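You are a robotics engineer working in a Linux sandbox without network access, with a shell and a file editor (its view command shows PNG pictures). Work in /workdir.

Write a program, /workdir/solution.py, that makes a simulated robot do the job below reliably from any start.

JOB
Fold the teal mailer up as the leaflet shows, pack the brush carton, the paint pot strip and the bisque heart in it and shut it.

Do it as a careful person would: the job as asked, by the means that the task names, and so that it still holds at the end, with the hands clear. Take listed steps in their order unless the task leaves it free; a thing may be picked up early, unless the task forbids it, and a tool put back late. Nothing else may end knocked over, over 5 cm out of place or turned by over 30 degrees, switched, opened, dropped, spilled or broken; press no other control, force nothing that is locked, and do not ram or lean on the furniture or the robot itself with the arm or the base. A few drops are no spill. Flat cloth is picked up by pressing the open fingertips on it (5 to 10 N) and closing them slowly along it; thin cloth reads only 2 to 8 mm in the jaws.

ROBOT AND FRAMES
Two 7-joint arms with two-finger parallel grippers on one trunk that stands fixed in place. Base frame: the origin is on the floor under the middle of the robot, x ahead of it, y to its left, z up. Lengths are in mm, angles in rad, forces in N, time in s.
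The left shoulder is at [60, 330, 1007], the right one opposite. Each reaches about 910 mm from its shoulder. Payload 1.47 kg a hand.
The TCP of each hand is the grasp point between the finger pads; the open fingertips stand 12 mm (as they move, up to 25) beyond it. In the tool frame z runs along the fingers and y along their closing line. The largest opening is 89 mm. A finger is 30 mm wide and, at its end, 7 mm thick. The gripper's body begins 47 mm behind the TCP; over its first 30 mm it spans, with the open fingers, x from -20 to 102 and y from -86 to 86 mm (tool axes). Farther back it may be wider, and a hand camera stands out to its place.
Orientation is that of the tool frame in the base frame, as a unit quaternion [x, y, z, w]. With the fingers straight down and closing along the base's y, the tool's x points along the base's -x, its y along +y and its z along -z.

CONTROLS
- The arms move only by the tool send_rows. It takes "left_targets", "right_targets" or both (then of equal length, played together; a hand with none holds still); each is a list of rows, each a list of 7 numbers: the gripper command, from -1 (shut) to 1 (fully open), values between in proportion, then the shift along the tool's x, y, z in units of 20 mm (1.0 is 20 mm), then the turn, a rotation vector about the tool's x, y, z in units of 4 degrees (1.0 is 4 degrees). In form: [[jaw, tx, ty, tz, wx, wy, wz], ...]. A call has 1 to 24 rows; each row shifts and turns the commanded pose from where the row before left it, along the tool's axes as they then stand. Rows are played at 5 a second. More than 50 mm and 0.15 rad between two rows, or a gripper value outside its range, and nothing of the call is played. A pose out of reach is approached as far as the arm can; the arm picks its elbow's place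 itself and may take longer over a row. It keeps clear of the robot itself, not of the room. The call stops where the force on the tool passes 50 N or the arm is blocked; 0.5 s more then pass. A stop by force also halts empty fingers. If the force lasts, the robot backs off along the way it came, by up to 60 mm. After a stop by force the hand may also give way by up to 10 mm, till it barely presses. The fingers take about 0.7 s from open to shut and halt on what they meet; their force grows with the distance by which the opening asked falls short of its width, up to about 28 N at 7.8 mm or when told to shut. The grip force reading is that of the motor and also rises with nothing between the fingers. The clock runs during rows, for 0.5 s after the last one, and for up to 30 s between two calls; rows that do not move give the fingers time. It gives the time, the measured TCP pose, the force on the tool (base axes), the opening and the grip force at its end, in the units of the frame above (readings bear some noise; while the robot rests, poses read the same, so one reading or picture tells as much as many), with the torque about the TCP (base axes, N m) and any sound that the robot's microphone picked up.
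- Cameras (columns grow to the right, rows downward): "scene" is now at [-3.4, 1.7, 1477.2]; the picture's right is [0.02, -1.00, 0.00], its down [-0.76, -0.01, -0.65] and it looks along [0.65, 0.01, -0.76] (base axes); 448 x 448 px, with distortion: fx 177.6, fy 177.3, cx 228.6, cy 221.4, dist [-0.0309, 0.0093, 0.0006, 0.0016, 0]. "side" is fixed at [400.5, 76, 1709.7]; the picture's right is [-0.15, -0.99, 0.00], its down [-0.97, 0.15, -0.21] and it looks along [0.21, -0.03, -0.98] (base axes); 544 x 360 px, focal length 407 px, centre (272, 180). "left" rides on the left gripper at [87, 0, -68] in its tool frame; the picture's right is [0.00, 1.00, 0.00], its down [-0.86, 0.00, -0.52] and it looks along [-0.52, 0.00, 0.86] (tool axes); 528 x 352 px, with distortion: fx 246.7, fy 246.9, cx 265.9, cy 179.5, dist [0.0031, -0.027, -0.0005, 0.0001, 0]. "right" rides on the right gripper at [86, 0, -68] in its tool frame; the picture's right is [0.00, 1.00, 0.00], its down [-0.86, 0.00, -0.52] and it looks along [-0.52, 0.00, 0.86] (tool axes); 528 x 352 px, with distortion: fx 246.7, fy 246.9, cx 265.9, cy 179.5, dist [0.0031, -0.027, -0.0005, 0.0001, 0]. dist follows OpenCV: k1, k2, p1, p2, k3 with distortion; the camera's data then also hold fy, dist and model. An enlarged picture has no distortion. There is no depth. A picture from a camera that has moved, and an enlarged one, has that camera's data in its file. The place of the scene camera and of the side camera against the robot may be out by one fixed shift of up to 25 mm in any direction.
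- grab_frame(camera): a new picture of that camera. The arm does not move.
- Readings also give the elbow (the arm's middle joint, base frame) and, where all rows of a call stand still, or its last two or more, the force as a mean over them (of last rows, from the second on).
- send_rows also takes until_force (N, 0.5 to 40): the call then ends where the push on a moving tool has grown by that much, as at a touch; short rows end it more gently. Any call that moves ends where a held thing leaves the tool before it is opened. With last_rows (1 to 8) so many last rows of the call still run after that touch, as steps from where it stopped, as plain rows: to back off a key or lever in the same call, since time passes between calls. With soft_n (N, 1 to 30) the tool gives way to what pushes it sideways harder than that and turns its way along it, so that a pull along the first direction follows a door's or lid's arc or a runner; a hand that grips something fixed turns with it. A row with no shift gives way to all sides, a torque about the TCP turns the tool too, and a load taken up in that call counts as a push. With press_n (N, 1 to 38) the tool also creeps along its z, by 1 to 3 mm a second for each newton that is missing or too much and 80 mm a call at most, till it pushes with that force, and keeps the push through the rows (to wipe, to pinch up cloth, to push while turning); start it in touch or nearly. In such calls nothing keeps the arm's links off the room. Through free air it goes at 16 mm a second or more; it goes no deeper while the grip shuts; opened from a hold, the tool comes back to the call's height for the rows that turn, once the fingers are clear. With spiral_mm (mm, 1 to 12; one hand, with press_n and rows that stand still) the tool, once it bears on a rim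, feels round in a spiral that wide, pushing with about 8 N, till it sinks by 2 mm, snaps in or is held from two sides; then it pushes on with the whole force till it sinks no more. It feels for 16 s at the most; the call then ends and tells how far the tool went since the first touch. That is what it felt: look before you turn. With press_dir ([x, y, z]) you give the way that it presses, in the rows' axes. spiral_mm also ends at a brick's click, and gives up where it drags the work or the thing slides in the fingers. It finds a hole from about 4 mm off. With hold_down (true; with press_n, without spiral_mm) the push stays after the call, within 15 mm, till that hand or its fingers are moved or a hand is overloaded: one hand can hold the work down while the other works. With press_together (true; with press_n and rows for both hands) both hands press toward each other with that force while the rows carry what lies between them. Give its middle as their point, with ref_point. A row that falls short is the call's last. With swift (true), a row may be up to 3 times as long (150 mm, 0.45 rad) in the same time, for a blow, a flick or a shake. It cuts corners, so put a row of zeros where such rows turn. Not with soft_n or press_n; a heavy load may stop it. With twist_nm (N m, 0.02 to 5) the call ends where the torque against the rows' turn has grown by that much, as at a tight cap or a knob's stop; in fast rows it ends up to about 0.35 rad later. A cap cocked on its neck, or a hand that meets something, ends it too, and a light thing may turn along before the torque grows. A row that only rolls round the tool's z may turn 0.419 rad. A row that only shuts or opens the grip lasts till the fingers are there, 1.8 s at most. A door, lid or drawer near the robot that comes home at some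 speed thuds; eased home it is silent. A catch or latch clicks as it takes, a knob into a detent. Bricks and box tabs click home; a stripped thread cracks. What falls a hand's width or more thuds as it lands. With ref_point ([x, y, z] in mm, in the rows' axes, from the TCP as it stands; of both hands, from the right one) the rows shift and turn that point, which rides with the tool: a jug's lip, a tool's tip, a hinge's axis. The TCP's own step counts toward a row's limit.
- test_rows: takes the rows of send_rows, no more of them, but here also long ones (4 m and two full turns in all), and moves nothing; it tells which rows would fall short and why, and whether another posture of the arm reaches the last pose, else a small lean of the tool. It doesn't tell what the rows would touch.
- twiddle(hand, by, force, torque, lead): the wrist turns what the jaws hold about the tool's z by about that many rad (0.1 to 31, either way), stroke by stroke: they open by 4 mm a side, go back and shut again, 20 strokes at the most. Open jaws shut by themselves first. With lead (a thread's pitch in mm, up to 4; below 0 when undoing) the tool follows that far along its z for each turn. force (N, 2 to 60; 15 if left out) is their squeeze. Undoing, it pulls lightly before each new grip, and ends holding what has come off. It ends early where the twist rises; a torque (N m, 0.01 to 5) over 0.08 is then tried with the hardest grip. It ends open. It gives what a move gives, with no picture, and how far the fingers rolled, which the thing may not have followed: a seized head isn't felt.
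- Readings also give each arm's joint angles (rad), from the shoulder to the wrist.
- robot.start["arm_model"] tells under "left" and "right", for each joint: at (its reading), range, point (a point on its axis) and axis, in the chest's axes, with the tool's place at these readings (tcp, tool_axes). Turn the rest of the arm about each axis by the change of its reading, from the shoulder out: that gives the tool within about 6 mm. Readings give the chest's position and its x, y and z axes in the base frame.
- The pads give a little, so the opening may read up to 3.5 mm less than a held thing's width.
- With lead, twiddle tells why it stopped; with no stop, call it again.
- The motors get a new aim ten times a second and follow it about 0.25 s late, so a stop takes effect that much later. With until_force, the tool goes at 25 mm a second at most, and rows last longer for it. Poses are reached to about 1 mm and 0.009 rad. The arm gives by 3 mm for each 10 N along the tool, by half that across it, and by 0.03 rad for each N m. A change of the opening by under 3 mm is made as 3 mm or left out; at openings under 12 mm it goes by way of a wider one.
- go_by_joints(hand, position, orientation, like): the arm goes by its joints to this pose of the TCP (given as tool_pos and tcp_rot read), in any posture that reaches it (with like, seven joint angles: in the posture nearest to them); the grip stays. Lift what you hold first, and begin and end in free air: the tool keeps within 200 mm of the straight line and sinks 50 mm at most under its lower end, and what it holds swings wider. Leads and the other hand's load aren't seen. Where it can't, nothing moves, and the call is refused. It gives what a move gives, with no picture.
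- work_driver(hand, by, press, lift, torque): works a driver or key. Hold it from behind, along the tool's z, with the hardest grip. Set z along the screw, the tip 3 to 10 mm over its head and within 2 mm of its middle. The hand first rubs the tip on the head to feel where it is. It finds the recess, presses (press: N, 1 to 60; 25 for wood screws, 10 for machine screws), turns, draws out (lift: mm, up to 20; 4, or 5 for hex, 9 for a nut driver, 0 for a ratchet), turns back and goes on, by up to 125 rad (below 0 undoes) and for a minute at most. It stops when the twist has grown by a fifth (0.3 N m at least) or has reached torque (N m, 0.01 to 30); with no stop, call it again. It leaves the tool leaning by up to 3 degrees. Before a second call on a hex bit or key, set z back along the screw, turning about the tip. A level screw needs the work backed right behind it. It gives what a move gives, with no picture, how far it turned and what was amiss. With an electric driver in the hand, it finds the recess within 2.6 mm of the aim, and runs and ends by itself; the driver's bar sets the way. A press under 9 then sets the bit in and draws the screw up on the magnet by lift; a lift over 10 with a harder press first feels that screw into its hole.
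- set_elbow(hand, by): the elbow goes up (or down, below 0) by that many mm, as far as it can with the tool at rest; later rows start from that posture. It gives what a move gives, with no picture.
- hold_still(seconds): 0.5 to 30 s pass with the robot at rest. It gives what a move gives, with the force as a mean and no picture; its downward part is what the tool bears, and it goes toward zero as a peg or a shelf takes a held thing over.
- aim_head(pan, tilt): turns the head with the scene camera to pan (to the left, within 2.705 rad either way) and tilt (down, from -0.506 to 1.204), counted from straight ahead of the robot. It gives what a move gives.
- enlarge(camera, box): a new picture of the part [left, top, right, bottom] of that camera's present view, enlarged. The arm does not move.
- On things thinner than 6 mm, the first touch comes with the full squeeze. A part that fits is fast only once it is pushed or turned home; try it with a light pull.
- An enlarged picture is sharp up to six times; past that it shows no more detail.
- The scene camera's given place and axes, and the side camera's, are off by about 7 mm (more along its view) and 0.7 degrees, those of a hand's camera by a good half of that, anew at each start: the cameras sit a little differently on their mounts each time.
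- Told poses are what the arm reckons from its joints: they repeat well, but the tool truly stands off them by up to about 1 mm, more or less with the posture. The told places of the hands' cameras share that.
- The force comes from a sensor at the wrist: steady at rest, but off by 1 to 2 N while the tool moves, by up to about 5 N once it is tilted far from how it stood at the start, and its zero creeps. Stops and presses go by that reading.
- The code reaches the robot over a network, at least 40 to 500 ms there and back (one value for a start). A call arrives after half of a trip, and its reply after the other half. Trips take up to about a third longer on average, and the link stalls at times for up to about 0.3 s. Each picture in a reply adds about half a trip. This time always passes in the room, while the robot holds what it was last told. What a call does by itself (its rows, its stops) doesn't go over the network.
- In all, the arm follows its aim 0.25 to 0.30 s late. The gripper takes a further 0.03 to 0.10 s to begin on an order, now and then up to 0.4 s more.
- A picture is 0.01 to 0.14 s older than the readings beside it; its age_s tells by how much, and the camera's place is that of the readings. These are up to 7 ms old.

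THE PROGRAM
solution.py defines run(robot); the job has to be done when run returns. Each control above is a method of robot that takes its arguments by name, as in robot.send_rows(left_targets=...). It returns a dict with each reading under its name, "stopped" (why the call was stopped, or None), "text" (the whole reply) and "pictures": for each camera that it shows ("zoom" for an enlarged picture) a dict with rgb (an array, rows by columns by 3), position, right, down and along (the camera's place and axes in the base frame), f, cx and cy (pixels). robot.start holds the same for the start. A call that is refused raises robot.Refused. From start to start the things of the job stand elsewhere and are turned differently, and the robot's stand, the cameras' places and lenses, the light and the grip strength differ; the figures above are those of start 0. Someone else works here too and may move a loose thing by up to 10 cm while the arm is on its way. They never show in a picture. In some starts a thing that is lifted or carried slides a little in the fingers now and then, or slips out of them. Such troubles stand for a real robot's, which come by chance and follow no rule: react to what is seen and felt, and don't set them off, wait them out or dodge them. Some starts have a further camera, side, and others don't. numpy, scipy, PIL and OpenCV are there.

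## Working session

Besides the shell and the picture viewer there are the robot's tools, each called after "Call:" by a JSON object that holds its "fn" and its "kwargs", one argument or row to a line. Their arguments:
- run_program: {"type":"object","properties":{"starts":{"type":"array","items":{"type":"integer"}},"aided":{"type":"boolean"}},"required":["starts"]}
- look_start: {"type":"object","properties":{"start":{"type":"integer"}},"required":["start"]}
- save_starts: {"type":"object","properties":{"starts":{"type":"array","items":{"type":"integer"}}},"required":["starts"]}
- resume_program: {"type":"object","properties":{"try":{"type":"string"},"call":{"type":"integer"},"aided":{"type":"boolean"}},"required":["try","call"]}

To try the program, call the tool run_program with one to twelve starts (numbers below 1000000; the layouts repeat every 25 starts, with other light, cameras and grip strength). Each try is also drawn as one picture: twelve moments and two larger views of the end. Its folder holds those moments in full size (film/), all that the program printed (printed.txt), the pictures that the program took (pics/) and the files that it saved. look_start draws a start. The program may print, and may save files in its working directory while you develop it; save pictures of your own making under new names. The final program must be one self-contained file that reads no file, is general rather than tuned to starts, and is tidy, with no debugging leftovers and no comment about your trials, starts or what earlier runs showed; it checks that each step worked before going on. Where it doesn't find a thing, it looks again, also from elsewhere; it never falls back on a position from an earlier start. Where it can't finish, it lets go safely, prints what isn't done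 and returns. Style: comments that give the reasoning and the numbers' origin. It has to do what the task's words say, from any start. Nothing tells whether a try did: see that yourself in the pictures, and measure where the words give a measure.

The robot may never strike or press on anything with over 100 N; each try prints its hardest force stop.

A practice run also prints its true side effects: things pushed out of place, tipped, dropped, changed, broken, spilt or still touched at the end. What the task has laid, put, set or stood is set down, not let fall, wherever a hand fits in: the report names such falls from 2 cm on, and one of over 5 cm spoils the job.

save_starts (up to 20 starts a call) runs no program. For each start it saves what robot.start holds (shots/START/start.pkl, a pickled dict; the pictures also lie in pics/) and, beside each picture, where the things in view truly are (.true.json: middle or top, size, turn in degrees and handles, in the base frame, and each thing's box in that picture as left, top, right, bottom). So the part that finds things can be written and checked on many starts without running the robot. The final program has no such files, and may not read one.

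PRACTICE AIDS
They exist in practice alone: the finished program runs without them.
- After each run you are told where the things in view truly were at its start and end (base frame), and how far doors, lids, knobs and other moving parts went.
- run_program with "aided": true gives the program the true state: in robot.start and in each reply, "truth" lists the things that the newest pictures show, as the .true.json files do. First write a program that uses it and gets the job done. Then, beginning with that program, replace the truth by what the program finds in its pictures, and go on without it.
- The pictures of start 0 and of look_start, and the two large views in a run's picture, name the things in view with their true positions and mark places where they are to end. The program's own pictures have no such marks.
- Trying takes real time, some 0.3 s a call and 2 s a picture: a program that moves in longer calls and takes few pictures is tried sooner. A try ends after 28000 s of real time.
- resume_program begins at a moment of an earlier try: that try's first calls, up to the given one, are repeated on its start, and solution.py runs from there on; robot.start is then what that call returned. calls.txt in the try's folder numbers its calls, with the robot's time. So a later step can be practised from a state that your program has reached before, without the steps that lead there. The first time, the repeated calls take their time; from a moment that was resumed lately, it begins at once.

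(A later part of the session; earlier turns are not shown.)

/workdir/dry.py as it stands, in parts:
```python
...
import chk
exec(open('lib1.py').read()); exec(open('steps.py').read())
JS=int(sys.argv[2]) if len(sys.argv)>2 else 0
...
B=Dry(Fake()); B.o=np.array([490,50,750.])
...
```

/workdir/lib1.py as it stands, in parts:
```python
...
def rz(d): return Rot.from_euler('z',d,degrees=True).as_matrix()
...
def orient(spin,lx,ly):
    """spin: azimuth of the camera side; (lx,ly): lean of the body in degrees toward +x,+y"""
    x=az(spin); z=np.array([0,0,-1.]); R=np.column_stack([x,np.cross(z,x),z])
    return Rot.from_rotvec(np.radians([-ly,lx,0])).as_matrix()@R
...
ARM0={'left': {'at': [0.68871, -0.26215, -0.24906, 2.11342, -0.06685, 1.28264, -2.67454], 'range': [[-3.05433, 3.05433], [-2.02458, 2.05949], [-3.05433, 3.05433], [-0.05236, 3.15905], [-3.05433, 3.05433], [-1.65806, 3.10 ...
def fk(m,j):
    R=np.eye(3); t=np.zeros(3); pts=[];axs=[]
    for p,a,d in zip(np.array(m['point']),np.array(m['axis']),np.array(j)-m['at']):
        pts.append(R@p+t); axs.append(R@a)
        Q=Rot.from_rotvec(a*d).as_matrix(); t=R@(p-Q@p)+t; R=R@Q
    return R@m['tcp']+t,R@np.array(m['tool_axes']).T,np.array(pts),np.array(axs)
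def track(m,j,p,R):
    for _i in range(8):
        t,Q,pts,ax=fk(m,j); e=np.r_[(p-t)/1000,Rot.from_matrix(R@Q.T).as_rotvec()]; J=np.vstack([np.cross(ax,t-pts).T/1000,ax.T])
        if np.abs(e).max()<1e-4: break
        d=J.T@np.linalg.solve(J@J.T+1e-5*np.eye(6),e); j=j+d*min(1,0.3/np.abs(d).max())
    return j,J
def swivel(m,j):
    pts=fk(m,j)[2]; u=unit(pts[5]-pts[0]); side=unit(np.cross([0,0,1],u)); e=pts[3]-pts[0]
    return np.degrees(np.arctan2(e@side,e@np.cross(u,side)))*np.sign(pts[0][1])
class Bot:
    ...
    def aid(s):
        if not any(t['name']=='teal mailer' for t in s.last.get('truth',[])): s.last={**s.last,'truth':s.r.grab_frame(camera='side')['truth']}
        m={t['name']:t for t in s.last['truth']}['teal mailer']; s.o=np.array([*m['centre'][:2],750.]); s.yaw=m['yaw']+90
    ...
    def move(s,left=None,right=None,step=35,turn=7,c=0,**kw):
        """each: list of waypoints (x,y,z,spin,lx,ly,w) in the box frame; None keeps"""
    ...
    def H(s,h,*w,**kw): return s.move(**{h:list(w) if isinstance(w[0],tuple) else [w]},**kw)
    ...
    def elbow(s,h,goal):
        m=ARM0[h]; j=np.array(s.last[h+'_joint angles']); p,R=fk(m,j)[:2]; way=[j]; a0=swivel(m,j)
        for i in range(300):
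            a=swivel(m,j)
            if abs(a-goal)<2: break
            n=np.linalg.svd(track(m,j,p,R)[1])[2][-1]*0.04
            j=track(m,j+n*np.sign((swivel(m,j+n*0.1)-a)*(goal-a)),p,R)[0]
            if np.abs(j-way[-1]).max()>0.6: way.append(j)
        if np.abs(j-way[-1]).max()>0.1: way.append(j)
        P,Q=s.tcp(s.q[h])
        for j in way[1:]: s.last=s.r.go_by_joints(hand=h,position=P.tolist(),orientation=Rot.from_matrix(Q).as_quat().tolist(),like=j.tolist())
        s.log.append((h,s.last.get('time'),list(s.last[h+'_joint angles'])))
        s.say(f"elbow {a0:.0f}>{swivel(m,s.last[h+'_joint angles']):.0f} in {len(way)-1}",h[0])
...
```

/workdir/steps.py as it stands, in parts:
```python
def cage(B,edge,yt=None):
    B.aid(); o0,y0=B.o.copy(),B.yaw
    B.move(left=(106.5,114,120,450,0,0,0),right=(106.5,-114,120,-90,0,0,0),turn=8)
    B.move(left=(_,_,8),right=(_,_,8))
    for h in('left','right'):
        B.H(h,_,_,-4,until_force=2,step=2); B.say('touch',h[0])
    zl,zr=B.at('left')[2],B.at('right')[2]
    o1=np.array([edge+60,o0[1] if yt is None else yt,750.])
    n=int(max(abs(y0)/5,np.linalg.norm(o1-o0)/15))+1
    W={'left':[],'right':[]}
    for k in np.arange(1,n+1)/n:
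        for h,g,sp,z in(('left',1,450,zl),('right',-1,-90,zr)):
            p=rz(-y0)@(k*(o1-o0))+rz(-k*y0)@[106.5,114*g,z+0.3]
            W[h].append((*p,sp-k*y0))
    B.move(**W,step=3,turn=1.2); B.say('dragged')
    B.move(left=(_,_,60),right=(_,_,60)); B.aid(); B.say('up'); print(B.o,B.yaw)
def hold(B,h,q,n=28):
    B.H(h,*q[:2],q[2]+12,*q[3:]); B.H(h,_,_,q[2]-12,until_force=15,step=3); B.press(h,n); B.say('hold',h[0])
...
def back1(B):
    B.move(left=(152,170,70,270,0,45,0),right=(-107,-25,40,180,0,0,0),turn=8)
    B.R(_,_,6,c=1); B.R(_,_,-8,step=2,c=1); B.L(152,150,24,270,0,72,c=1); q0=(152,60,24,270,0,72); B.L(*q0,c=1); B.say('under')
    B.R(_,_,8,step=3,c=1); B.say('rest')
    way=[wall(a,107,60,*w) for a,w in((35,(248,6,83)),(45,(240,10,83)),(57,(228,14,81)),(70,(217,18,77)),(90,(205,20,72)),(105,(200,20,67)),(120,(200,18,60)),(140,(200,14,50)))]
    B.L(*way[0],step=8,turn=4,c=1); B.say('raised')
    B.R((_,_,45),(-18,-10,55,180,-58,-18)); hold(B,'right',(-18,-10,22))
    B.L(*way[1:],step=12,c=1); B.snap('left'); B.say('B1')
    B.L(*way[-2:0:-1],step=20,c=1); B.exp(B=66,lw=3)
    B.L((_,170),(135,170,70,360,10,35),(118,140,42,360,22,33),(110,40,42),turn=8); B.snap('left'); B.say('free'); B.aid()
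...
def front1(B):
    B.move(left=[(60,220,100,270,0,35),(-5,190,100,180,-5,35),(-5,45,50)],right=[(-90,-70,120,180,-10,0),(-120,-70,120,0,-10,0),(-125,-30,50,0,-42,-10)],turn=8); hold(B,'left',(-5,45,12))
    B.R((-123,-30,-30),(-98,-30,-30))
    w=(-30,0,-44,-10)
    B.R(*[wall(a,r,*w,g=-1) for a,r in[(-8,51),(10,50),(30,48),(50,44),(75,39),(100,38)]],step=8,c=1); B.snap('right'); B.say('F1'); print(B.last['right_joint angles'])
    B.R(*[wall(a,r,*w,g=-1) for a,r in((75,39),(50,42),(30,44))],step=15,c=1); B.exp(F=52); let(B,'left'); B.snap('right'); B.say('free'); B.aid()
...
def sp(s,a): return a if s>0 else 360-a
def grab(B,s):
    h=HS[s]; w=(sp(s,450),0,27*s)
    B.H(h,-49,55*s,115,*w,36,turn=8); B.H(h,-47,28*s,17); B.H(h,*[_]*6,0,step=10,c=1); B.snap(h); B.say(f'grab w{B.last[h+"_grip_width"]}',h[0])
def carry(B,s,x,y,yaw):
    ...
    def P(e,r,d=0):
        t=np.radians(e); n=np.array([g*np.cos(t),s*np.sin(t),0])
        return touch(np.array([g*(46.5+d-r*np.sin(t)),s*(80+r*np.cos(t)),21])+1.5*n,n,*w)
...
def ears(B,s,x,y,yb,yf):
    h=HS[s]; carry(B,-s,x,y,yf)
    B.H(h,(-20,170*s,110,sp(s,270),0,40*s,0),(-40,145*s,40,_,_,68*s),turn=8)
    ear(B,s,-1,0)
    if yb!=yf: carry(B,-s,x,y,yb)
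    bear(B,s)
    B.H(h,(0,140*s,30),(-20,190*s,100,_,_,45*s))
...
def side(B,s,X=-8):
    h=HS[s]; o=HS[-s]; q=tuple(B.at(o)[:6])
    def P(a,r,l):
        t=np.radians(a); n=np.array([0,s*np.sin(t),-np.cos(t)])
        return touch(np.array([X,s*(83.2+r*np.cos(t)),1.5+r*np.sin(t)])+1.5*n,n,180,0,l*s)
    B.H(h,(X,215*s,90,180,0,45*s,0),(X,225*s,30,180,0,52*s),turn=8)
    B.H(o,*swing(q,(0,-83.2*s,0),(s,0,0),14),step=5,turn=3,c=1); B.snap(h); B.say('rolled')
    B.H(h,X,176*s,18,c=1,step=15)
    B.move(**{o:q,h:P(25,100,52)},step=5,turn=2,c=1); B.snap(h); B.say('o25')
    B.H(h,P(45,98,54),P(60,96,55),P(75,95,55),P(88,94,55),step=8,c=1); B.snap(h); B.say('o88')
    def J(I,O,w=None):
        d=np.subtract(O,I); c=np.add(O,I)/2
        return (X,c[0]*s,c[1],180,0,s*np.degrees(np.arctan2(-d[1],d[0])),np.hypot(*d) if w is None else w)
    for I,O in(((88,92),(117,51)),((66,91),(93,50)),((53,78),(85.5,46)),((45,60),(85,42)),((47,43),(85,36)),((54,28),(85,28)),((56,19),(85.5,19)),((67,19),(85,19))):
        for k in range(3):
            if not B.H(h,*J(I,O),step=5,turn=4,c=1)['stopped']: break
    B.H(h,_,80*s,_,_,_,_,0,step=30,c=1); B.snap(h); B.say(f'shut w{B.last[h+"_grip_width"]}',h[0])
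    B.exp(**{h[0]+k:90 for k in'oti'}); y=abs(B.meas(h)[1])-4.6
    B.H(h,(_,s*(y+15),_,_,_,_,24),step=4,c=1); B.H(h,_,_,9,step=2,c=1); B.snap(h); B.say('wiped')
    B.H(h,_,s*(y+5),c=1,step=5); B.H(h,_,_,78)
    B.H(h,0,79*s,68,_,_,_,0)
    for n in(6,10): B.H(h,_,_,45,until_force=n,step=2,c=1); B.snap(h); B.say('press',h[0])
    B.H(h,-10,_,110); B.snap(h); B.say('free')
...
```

```bash
cd /workdir && cat > scan.py <<'E'
"""dev: joint margins of a pose sequence (box frame) for a range of starting swivels and wrist branches"""
import numpy as np,sys
from lib1 import *
def base(b,o,yaw):
    R=rz(yaw); b=np.array(b,float); return np.array([*(o+R@b[:3]),b[3]+yaw,*(R[:2,:2]@b[4:6])])
def pose(q): R=orient(*q[3:6]); return q[:3]-R[:,2]*24.5-[0,0,1007],R
def follow(m,j,a,b):
    n=int(max(np.linalg.norm(b[:3]-a[:3])/40,np.abs(b[3:]-a[3:]).max()/10))+1; out=[]
    for k in np.arange(1,n+1)/n: j=track(m,j,*pose(a+(b-a)*k))[0]; out.append(j)
    return out
def glide(m,j,goal):
    p,R=fk(m,j)[:2]
    for i in range(300):
        a=swivel(m,j)
        if abs(a-goal)<2: break
        n=np.linalg.svd(track(m,j,p,R)[1])[2][-1]*0.05
        j=track(m,j+n*np.sign((swivel(m,j+n*0.1)-a)*(goal-a)),p,R)[0]
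    return j
def scan(h,Q,o,yaw,phis=(-20,0,20,40,60,80),skip=0):
    m=ARM0[h]; lo,hi=np.array(m['range']).T; Q=[base(q,np.array([*o,750.]),yaw) for q in Q]
    q0=np.array([431,170 if h=='left' else -174,1005,180,0,0.]); 
    for phi in phis:
        j=glide(m,np.array(m['at']),phi); j=glide(m,follow(m,j,q0,Q[0])[-1],phi); js=[j]
        for a,b in zip(Q,Q[1:]): js+=follow(m,js[-1],a,b)
        js=np.array(js); mg=np.minimum(js-lo,hi-js).min(0); P=np.array([fk(m,j)[2] for j in js]); sw=[swivel(m,j) for j in js]
        seg=np.concatenate([P[:,3]+(P[:,5]-P[:,3])*k for k in(0,.3,.6,1)])
        print(f' {phi:3d} margin {mg.min():5.2f} J{mg.argmin()+1} sw[{min(sw):.0f}..{max(sw):.0f}] mast {np.hypot(seg[:,0],seg[:,1]).min():.0f} J6[{js[:,5].min():.1f}] elbz {P[:,3,2].min()+1007:.0f}',end=' |')
    print()
if __name__=='__main__':
  S={'L back':('left',[(152,170,70,270,0,45),(152,60,24,270,0,72),(143,60,48,248,6,83),(60,60,100,205,20,72),(-29,60,80,200,14,50),(143,60,48,240,10,83),(143,170,48,240,10,83),(135,170,70,360,10,35),(110,40,42,360,22,33),(14,25,35,360,0,20),(110,200,90,360,15,30)]),
   'R back':('right',[(-107,-25,40,180,0,0),(-107,-25,-8,180,0,0),(-18,-10,55,180,-58,-18),(-18,-10,15,180,-58,-18),(-60,-20,70,180,-30,-10)]),
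   'L front':('left',[(60,220,100,270,0,35),(-5,190,100,180,-5,35),(-5,45,5,180,-5,35),(22,58,6,180,-12,45),(0,130,100,180,-5,35)]),
   'R front':('right',[(-90,-70,120,180,-10,0),(-120,-70,120,0,-10,0),(-125,-30,50,0,-42,-10),(-98,-30,-30,0,-44,-10),(-15,-20,28,0,-44,-10),(-100,-40,90,0,-30,-10)]),
   'R cage':('right',[(180,-150,120,-90,0,0),(200,-150,0,-90,0,0),(106,-114,0,-90,0,0)]),
   'L cage':('left',[(180,150,120,450,0,0),(200,150,0,450,0,0),(106,114,0,450,0,0)])}
  for k,(h,Q) in S.items():
    print(k)
    for o in((490,85),(490,185),(540,135)): scan(h,Q,o,0,(0,25,50,75))
E
python3 scan.py | cut -c1-260
```

```text
L back
   0 margin -0.33 J7 sw[-15..12] mast 314 J6[0.6] elbz 1072 |  25 margin -0.05 J1 sw[6..53] mast 368 J6[0.5] elbz 1027 |  50 margin  0.29 J1 sw[17..83] mast 418 J6[0.5] elbz 957 |  75 margin  0.04 J2 sw[34..106] mast 480 J6[0.6] elbz 889 |
   0 margin -0.40 J7 sw[-17..13] mast 338 J6[0.7] elbz 1012 |  25 margin -0.00 J7 sw[5..50] mast 381 J6[0.6] elbz 991 |  50 margin  0.34 J2 sw[16..81] mast 431 J6[0.6] elbz 956 |  75 margin  0.10 J2 sw[36..104] mast 513 J6[0.6] elbz 905 |
   0 margin -1.27 J4 sw[-165..15] mast 335 J6[1.2] elbz 784 |  25 margin -1.27 J4 sw[-154..50] mast 299 J6[1.0] elbz 801 |  50 margin  0.25 J1 sw[20..80] mast 449 J6[0.6] elbz 948 |  75 margin  0.12 J2 sw[26..103] mast 477 J6[0.6] elbz 912 |
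R back
   0 margin  0.48 J2 sw[-87..2] mast 70 J6[-0.7] elbz 993 |  25 margin  0.76 J5 sw[6..25] mast 268 J6[0.4] elbz 1225 |  50 margin -0.14 J1 sw[26..50] mast 290 J6[0.7] elbz 1159 |  75 margin  0.13 J1 sw[56..75] mast 288 J6[1.2] elbz 1071 |
   0 margin  0.69 J2 sw[-71..2] mast 59 J6[-0.3] elbz 1050 |  25 margin  1.03 J5 sw[1..24] mast 220 J6[0.5] elbz 1189 |  50 margin -0.53 J1 sw[26..49] mast 276 J6[0.8] elbz 1134 |  75 margin -0.23 J1 sw[52..74] mast 288 J6[1.2] elbz 1061 |
   0 margin  0.67 J2 sw[-72..1] mast 41 J6[-0.4] elbz 1042 |  25 margin  0.84 J5 sw[2..24] mast 262 J6[0.4] elbz 1194 |  50 margin -0.33 J1 sw[26..48] mast 321 J6[0.7] elbz 1140 |  75 margin -0.01 J1 sw[54..74] mast 332 J6[1.1] elbz 1064 |
L front
   0 margin -1.27 J7 sw[-2..5] mast 353 J6[0.5] elbz 1261 |  25 margin -0.12 J7 sw[26..50] mast 486 J6[0.1] elbz 1153 |  50 margin  0.38 J7 sw[52..73] mast 530 J6[0.4] elbz 1052 |  75 margin  0.26 J2 sw[76..97] mast 539 J6[0.8] elbz 936 |
   0 margin -1.27 J7 sw[-1..6] mast 377 J6[0.7] elbz 1259 |  25 margin -0.33 J7 sw[27..50] mast 516 J6[0.3] elbz 1154 |  50 margin  0.16 J7 sw[52..77] mast 574 J6[0.6] elbz 1029 |  75 margin  0.19 J2 sw[76..101] mast 580 J6[1.0] elbz 919 |
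   0 margin -1.16 J7 sw[-1..10] mast 391 J6[0.6] elbz 1242 |  25 margin -0.27 J7 sw[26..49] mast 517 J6[0.3] elbz 1146 |  50 margin  0.24 J7 sw[51..74] mast 575 J6[0.5] elbz 1035 |  75 margin  0.22 J2 sw[76..98] mast 583 J6[0.9] elbz 930 |
R front
   0 margin  0.23 J7 sw[-0..4] mast 222 J6[0.3] elbz 1248 |  25 margin  0.39 J7 sw[-1..27] mast 235 J6[0.4] elbz 1221 |  50 margin  0.46 J1 sw[-57..48] mast 80 J6[-0.3] elbz 1125 |  75 margin -0.08 J1 sw[31..75] mast 234 J6[0.8] elbz 1122 |
   0 margin  0.49 J7 sw[-28..2] mast 106 J6[0.2] elbz 1187 |  25 margin  0.44 J7 sw[5..23] mast 200 J6[0.5] elbz 1213 |  50 margin -0.74 J1 sw[14..49] mast 217 J6[0.6] elbz 1198 |  75 margin -0.34 J1 sw[43..74] mast 234 J6[1.0] elbz 1118 |
   0 margin  0.23 J7 sw[-24..2] mast 147 J6[0.1] elbz 1201 |  25 margin  0.41 J7 sw[5..23] mast 246 J6[0.4] elbz 1220 |  50 margin -0.55 J1 sw[13..48] mast 260 J6[0.5] elbz 1200 |  75 margin -0.15 J1 sw[41..73] mast 276 J6[0.9] elbz 1122 |
R cage
   0 margin  0.98 J7 sw[-1..-1] mast 338 J6[0.8] elbz 1127 |  25 margin  0.69 J7 sw[21..24] mast 410 J6[0.9] elbz 1115 |  50 margin -0.01 J1 sw[47..49] mast 455 J6[1.1] elbz 1082 |  75 margin  0.08 J1 sw[73..74] mast 480 J6[1.4] elbz 1041 |
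   0 margin -0.38 J4 sw[-1..180] mast 325 J6[1.4] elbz 883 |  25 margin  0.44 J4 sw[-53..132] mast 277 J6[1.0] elbz 1038 |  50 margin -0.56 J1 sw[-160..25] mast 351 J6[1.0] elbz 1016 |  75 margin -0.56 J1 sw[-137..39] mast 358 J6[1.0] elbz 1018 |
   0 margin  0.48 J4 sw[-1..-0] mast 350 J6[1.0] elbz 1018 |  25 margin  0.45 J4 sw[-153..5] mast 352 J6[1.0] elbz 1038 |  50 margin -0.62 J1 sw[-0..34] mast 351 J6[1.0] elbz 1017 |  75 margin -0.63 J1 sw[-180..6] mast 352 J6[1.4] elbz 900 |
L cage
   0 margin  1.26 J4 sw[-2..-1] mast 374 J6[0.7] elbz 1175 |  25 margin  0.90 J7 sw[21..25] mast 458 J6[0.8] elbz 1157 |  50 margin  0.42 J1 sw[46..50] mast 516 J6[1.0] elbz 1113 |  75 margin  0.52 J7 sw[74..75] mast 553 J6[1.4] elbz 1052 |
   0 margin  1.19 J4 sw[-2..-1] mast 399 J6[0.7] elbz 1181 |  25 margin  1.07 J7 sw[21..25] mast 479 J6[0.8] elbz 1162 |  50 margin  0.60 J1 sw[46..50] mast 538 J6[1.0] elbz 1116 |  75 margin  0.65 J2 sw[73..74] mast 575 J6[1.4] elbz 1055 |
   0 margin  1.09 J2 sw[-1..-1] mast 406 J6[0.8] elbz 1129 |  25 margin  1.02 J2 sw[21..25] mast 475 J6[0.9] elbz 1116 |  50 margin  0.33 J1 sw[46..50] mast 516 J6[1.1] elbz 1083 |  75 margin  0.42 J1 sw[72..73] mast 541 J6[1.4] elbz 1043 |
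```

```bash
cd /workdir && python3 - <<'E'
s=open('lib1.py').read()
s=s.replace("way=[j]; a0=swivel(m,j)\n","way=[j]; a0=swivel(m,j)\n        if abs(a0-goal)<8: return\n")
open('lib1.py','w').write(s)
s=open('steps.py').read()
s=s.replace("    B.aid(); o0,y0=B.o.copy(),B.yaw\n","    B.aid(); o0,y0=B.o.copy(),B.yaw; B.elbow('left',25); B.elbow('right',20)\n")
s=s.replace("right=(-107,-25,40,180,0,0,0),turn=8)\n","right=(-107,-25,40,180,0,0,0),turn=8); B.elbow('left',50); B.elbow('right',25)\n")
s=s.replace("B.move(left=[(60,220,100,270,0,35),(-5,190,100,180,-5,35),(-5,45,50)],right=[(-90,-70,120,180,-10,0),(-120,-70,120,0,-10,0),(-125,-30,50,0,-42,-10)],turn=8); hold(B,'left',(-5,45,12))",
"B.move(left=(60,220,100,270,0,35),right=(-90,-70,120,180,-10,0),turn=8); B.elbow('left',55); B.elbow('right',20)\n    B.move(left=[(-5,190,100,180,-5,35),(-5,45,50)],right=[(-120,-70,120,0,-10,0),(-125,-30,50,0,-42,-10)],turn=8); hold(B,'left',(-5,45,12))")
s=s.replace("B.H(h,-49,55*s,115,*w,36,turn=8); B.H","B.H(h,-49,55*s,115,*w,36,turn=8); B.elbow(h,25); B.H")
s=s.replace("B.H(h,(-20,170*s,110,sp(s,270),0,40*s,0),(-40,145*s,40,_,_,68*s),turn=8)","B.H(h,-20,170*s,110,sp(s,270),0,40*s,0,turn=8); B.elbow(h,50 if s>0 else 30); B.H(h,-40,145*s,40,_,_,68*s,turn=8)")
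s=s.replace("    B.H(h,(X,215*s,90,180,0,45*s,0),(X,225*s,30,180,0,52*s),turn=8)","    B.H(h,-20,190*s,100,sp(s,270),0,45*s,0,turn=8); B.elbow(h,55 if s>0 else 35)\n    B.H(h,(X,215*s,90,180,0,45*s,0),(X,225*s,30,180,0,52*s),turn=8)")
open('steps.py','w').write(s)
E
cat > all.sh <<'E'
# usage: bash all.sh '<code>' [JS]   runs the dry chain for the table variants
for c in ${COMBOS:-"430,48" "430,148" "480,98" "480,-52"}; do e=${c%,*}; yc=${c#*,}; echo "== edge $e yc $yc"; python3 dry.py "E=B.edge=$e;YC=B.yc=$yc;Y=max(85,YC+37);$1" $2 | grep -v -E "^\[|pad-.[oti]=[345] @"; done
E
bash all.sh "B.o=np.array([E+147,YC+8,750.]);B.yaw=-3;cage(B,E,Y);B.o=np.array([E+60,Y,750.]);B.yaw=0;back1(B);back2(B);front1(B);front2(B);B.L(-20,190,120);walls(B,E,YC)" 1
```

```text
== edge 430 yc 48
l cage     sw 21[-51..21] |y|>118 J6 1.0  [1.2, 0.9, -1.2, 1.8, 0.9, 1.1, 1.2]
l back1    sw -45[-45..81] |y|>133 J6 0.8 J2:0.42 [-0.4, 0.9, 0.7, 1.4, 0.1, 1.2, 0.1]
l front1   sw 26[26..75] |y|>444 J6 0.5 J7:0.40 [-1.2, 1.2, 1.3, 2.4, -1.1, 0.6, -2.3]
l <module> sw 73[73..73] |y|>610 J6 0.9 J7:0.41 [-1.7, 1.3, 1.7, 2.4, -0.8, 1.0, -2.6]
l side     sw 66[44..84] |y|>454 J6 0.6 J7:0.23 [-0.9, 0.7, 1.5, 2.1, -0.8, 1.2, -2.0]
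r cage     sw 22[-52..22] |y|>90 J6 1.1  [1.3, 1.0, -1.1, 1.5, 0.9, 1.2, 1.6]
r back1    sw -48[-48..25] |y|>99 J6 0.4  [0.5, 0.5, 0.5, 2.3, -2.3, 0.9, -0.2]
r front1   sw 7[-1..26] |y|>249 J6 0.4 J7:0.38 [0.2, 0.5, 0.9, 2.4, -1.9, 0.9, 2.6]
r ears     sw 60[35..60] |y|>431 J6 -0.8 J4:0.39 [-1.0, 0.5, 1.5, 2.8, -0.1, -0.3, -0.7]
r side     sw 28[12..28] |y|>222 J6 -0.7 J4:0.39 [0.4, 0.5, 0.4, 1.7, -0.2, 1.0, -1.8]
r grab     sw -2[-2..23] |y|>252 J6 0.2 J7:-0.38 [0.1, 0.7, 0.6, 2.0, -0.9, 0.2, 3.4]
r carry    sw 24[24..48] |y|>283 J6 0.2 J7:-0.29 [-0.4, 1.0, 1.1, 1.9, -0.7, 0.6, 2.4]
== edge 430 yc 148
l cage     sw 22[-49..22] |y|>146 J6 1.0  [1.1, 0.8, -1.2, 1.9, 0.9, 1.1, 1.1]
l back1    sw -44[-44..77] |y|>160 J6 1.1 J2:0.44 J7:0.39 [-0.5, 0.9, 0.7, 1.4, 0.1, 1.3, 0.0]
l front1   sw 26[26..77] |y|>471 J6 0.7 J7:0.18 [-1.5, 1.3, 1.4, 2.4, -1.0, 0.7, -2.6]
l front2   sw 75[75..79] |y|>616 J6 0.6 J7:0.29 [-1.7, 1.3, 1.6, 2.3, -0.8, 1.0, -2.8]
l <module> sw 77[77..77] |y|>616 J6 1.1 J7:0.19 [-1.9, 1.3, 1.7, 2.3, -0.8, 1.2, -2.9]
l ears     sw 76[55..76] |y|>575 J6 0.8 J7:0.29 [-1.8, 1.4, 1.2, 2.3, -0.2, 0.9, -1.8]
l side     sw 62[45..85] |y|>501 J6 0.8 J7:0.04 [-1.2, 0.7, 1.6, 2.1, -0.8, 1.2, -2.2]
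r cage     sw 22[-53..162] |y|>131 J6 1.0 J4:0.38 [0.8, 0.9, -0.3, 1.2, 0.2, 1.1, 2.1]
r front1   sw 7[2..17] |y|>146 J6 0.5 J7:0.45 [1.0, 0.5, 0.1, 2.1, -1.6, 0.6, 2.5]
r grab     sw -1[-23..24] |y|>134 J6 0.3 J7:-0.40 [0.4, 0.8, 0.6, 1.7, -0.8, 0.3, 3.5]
r carry    sw 26[26..46] |y|>218 J6 0.4 J7:-0.33 [-0.1, 1.1, 1.0, 1.7, -0.7, 0.6, 2.4]
== edge 480 yc 98
l cage     sw 21[-55..21] |y|>139 J6 1.1  [1.0, 1.0, -1.2, 1.6, 1.0, 1.2, 1.2]
l back1    sw -50[-50..77] |y|>149 J6 1.0 J2:0.38 J7:0.40 [-0.3, 1.1, 0.6, 1.0, 0.1, 1.4, 0.1]
l front1   sw 28[28..74] |y|>448 J6 0.6 J7:0.26 [-1.2, 1.3, 1.3, 2.2, -1.0, 0.7, -2.5]
l front2   sw 71[71..76] |y|>592 J6 0.5 J7:0.37 [-1.5, 1.2, 1.5, 2.2, -0.8, 0.9, -2.7]
l <module> sw 73[73..73] |y|>607 J6 1.0 J7:0.27 [-1.6, 1.3, 1.6, 2.2, -0.8, 1.1, -2.8]
l ears     sw 73[53..73] |y|>568 J6 0.7 J7:0.38 [-1.6, 1.4, 1.2, 2.2, -0.2, 0.7, -1.7]
l side     sw 66[46..85] |y|>466 J6 0.7 J7:0.13 [-0.9, 0.8, 1.4, 1.9, -0.8, 1.2, -2.2]
r cage     sw 22[-180..180] |y|>145 J6 1.2 J2:0.29 J4:-0.27 [0.5, 1.6, -0.0, -0.3, 0.0, 1.8, 2.1]
r back1    sw 179[-8..179] |y|>142 J6 0.4 J2:0.09 J3:-0.25 J4:-1.29 J5:0.38 [1.0, 1.0, -3.3, -1.3, 1.5, 0.4, -0.7]
r back2    sw -7[-7..13] |y|>147 J6 0.4 J3:-0.24 J4:-1.30 [0.6, 0.8, -2.8, -1.3, 2.4, 0.7, -1.8]
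r front1   sw 14[-13..18] |y|>130 J6 0.4 J3:-0.38 J4:-1.49 J5:0.12 [1.2, 0.9, -3.4, -1.5, 2.2, 0.4, 1.9]
r front2   sw -11[-11..-3] |y|>152 J6 0.4 J3:-0.33 J4:-1.42 [0.9, 0.6, -3.1, -1.5, 2.6, 0.7, 1.3]
r grab     sw 2[2..26] |y|>241 J6 0.7 J3:-0.02 J4:-1.41 J5:-0.42 [0.3, 1.0, -2.6, -1.2, 3.1, 0.8, 2.2]
r carry    sw 27[27..30] |y|>289 J6 0.8 J4:-1.06 J5:0.00 [0.3, 1.1, -2.6, -0.9, 3.0, 1.0, 1.9]
r drop     sw 30[29..42] |y|>290 J6 1.0 J4:-0.95 J5:-0.03 [-0.2, 1.0, -2.2, -1.0, 2.9, 1.3, -0.1]
r ears     sw 42[38..62] |y|>411 J6 -0.0 J2:0.43 J4:-1.56 J5:-0.03 [-0.4, 1.6, -2.0, -1.6, 3.0, -0.0, -1.5]
r ear      sw 81[79..82] |y|>395 J6 -0.1 J2:0.35 J4:-1.56 J5:0.04 [-0.4, 1.7, -1.9, -1.5, 3.0, 0.0, -1.5]
r bear     sw 81[77..82] |y|>399 J6 -0.2 J2:0.36 J4:-1.50 J5:0.01 [-0.3, 1.7, -2.0, -1.5, 3.0, -0.1, -1.5]
r ears     sw 81[32..81] |y|>379 J6 -0.2 J2:0.38 J4:-1.67 J5:-0.32 [0.0, 0.7, -2.5, -1.7, 3.4, 0.2, -0.8]
r side     sw 22[22..54] |y|>226 J6 -0.0 J4:-1.71 J5:-0.32 [0.5, 1.2, -2.3, -0.4, 2.4, 1.7, -1.8]
r walls    sw 43[40..43] |y|>290 J6 0.9 J4:-1.36 [-0.1, 0.8, -2.1, -1.4, 2.5, 0.9, -1.7]
r grab     sw 38[12..38] |y|>234 J6 0.7 J3:0.18 J4:-1.35 J5:-0.04 J7:0.13 [0.5, 1.1, -2.7, -0.9, 2.8, 0.7, 2.9]
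r carry    sw 26[26..38] |y|>241 J6 0.7 J3:0.42 J4:-0.89 J5:0.18 J7:0.21 [0.2, 1.2, -2.4, -0.9, 2.9, 1.0, 2.0]
r side     sw 41[40..47] |y|>319 J6 0.9 J4:-0.91 J5:0.05 [0.2, 1.2, -2.4, -0.9, 2.9, 1.0, 2.0]
== edge 480 yc -52
l cage     sw 21[-53..21] |y|>154 J6 0.8  [0.2, 0.6, -0.0, 1.6, 0.0, 0.9, 1.8]
l back1    sw 0[0..79] |y|>288 J6 0.9 J2:0.40 J7:0.45 [-0.2, 1.1, 0.6, 1.0, 0.1, 1.4, 0.2]
l front1   sw 28[28..73] |y|>433 J6 0.6 J7:0.37 [-1.1, 1.2, 1.3, 2.2, -1.0, 0.6, -2.4]
l <module> sw 72[72..72] |y|>600 J6 0.9 J7:0.38 [-1.6, 1.2, 1.6, 2.2, -0.8, 1.0, -2.7]
l side     sw 66[47..85] |y|>439 J6 0.6 J7:0.23 [-0.8, 0.8, 1.3, 1.8, -0.8, 1.2, -2.1]
r cage     sw 22[-55..22] |y|>105 J6 1.2  [1.1, 1.1, -1.1, 1.2, 1.0, 1.3, 1.6]
r back1    sw -52[-52..24] |y|>105 J6 0.4  [0.5, 0.6, 0.3, 2.1, -2.4, 0.8, -0.2]
r front1   sw 7[5..17] |y|>224 J6 0.4 J7:0.36 [0.4, 0.4, 0.5, 2.3, -1.9, 0.6, 2.6]
r grab     sw -0[-0..24] |y|>259 J6 0.2 J7:-0.09 [0.0, 0.7, 0.6, 2.0, -0.7, 0.2, 3.1]
r carry    sw 25[25..46] |y|>303 J6 0.2 J7:-0.02 [-0.3, 1.0, 1.0, 1.8, -0.6, 0.7, 2.2]
```

```bash
cd /workdir; ls; cat mk.sh pr.sh all.sh
```

```text
__pycache__
all.sh
body.py
chk.py
dry.py
lib0.py
lib1.py
mk.sh
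model.py
mont.py
pics
pr.sh
runs
scan.py
shots
solution.py
start0
steps.py
t1.py
t2.py
t3.py
t4.py
t5.py
v
vis.py
cat lib1.py steps.py > solution.py; printf 'def run(robot):\n    B=Bot(robot)\n    try: %s\n    finally: pickle.dump(B.log,open("joints.pkl","wb"))\n' "$1" >> solution.py; python3 -m py_compile solution.py
d=$(ls -d runs/* | tail -1); echo $d; cut -c1-${1:-230} $d/printed.txt
# usage: bash all.sh '<code>' [JS]   runs the dry chain for the table variants
for c in ${COMBOS:-"430,48" "430,148" "480,98" "480,-52"}; do e=${c%,*}; yc=${c#*,}; echo "== edge $e yc $yc"; python3 dry.py "E=B.edge=$e;YC=B.yc=$yc;Y=max(85,YC+37);$1" $2 | grep -v -E "^\[|pad-.[oti]=[345] @"; done
```

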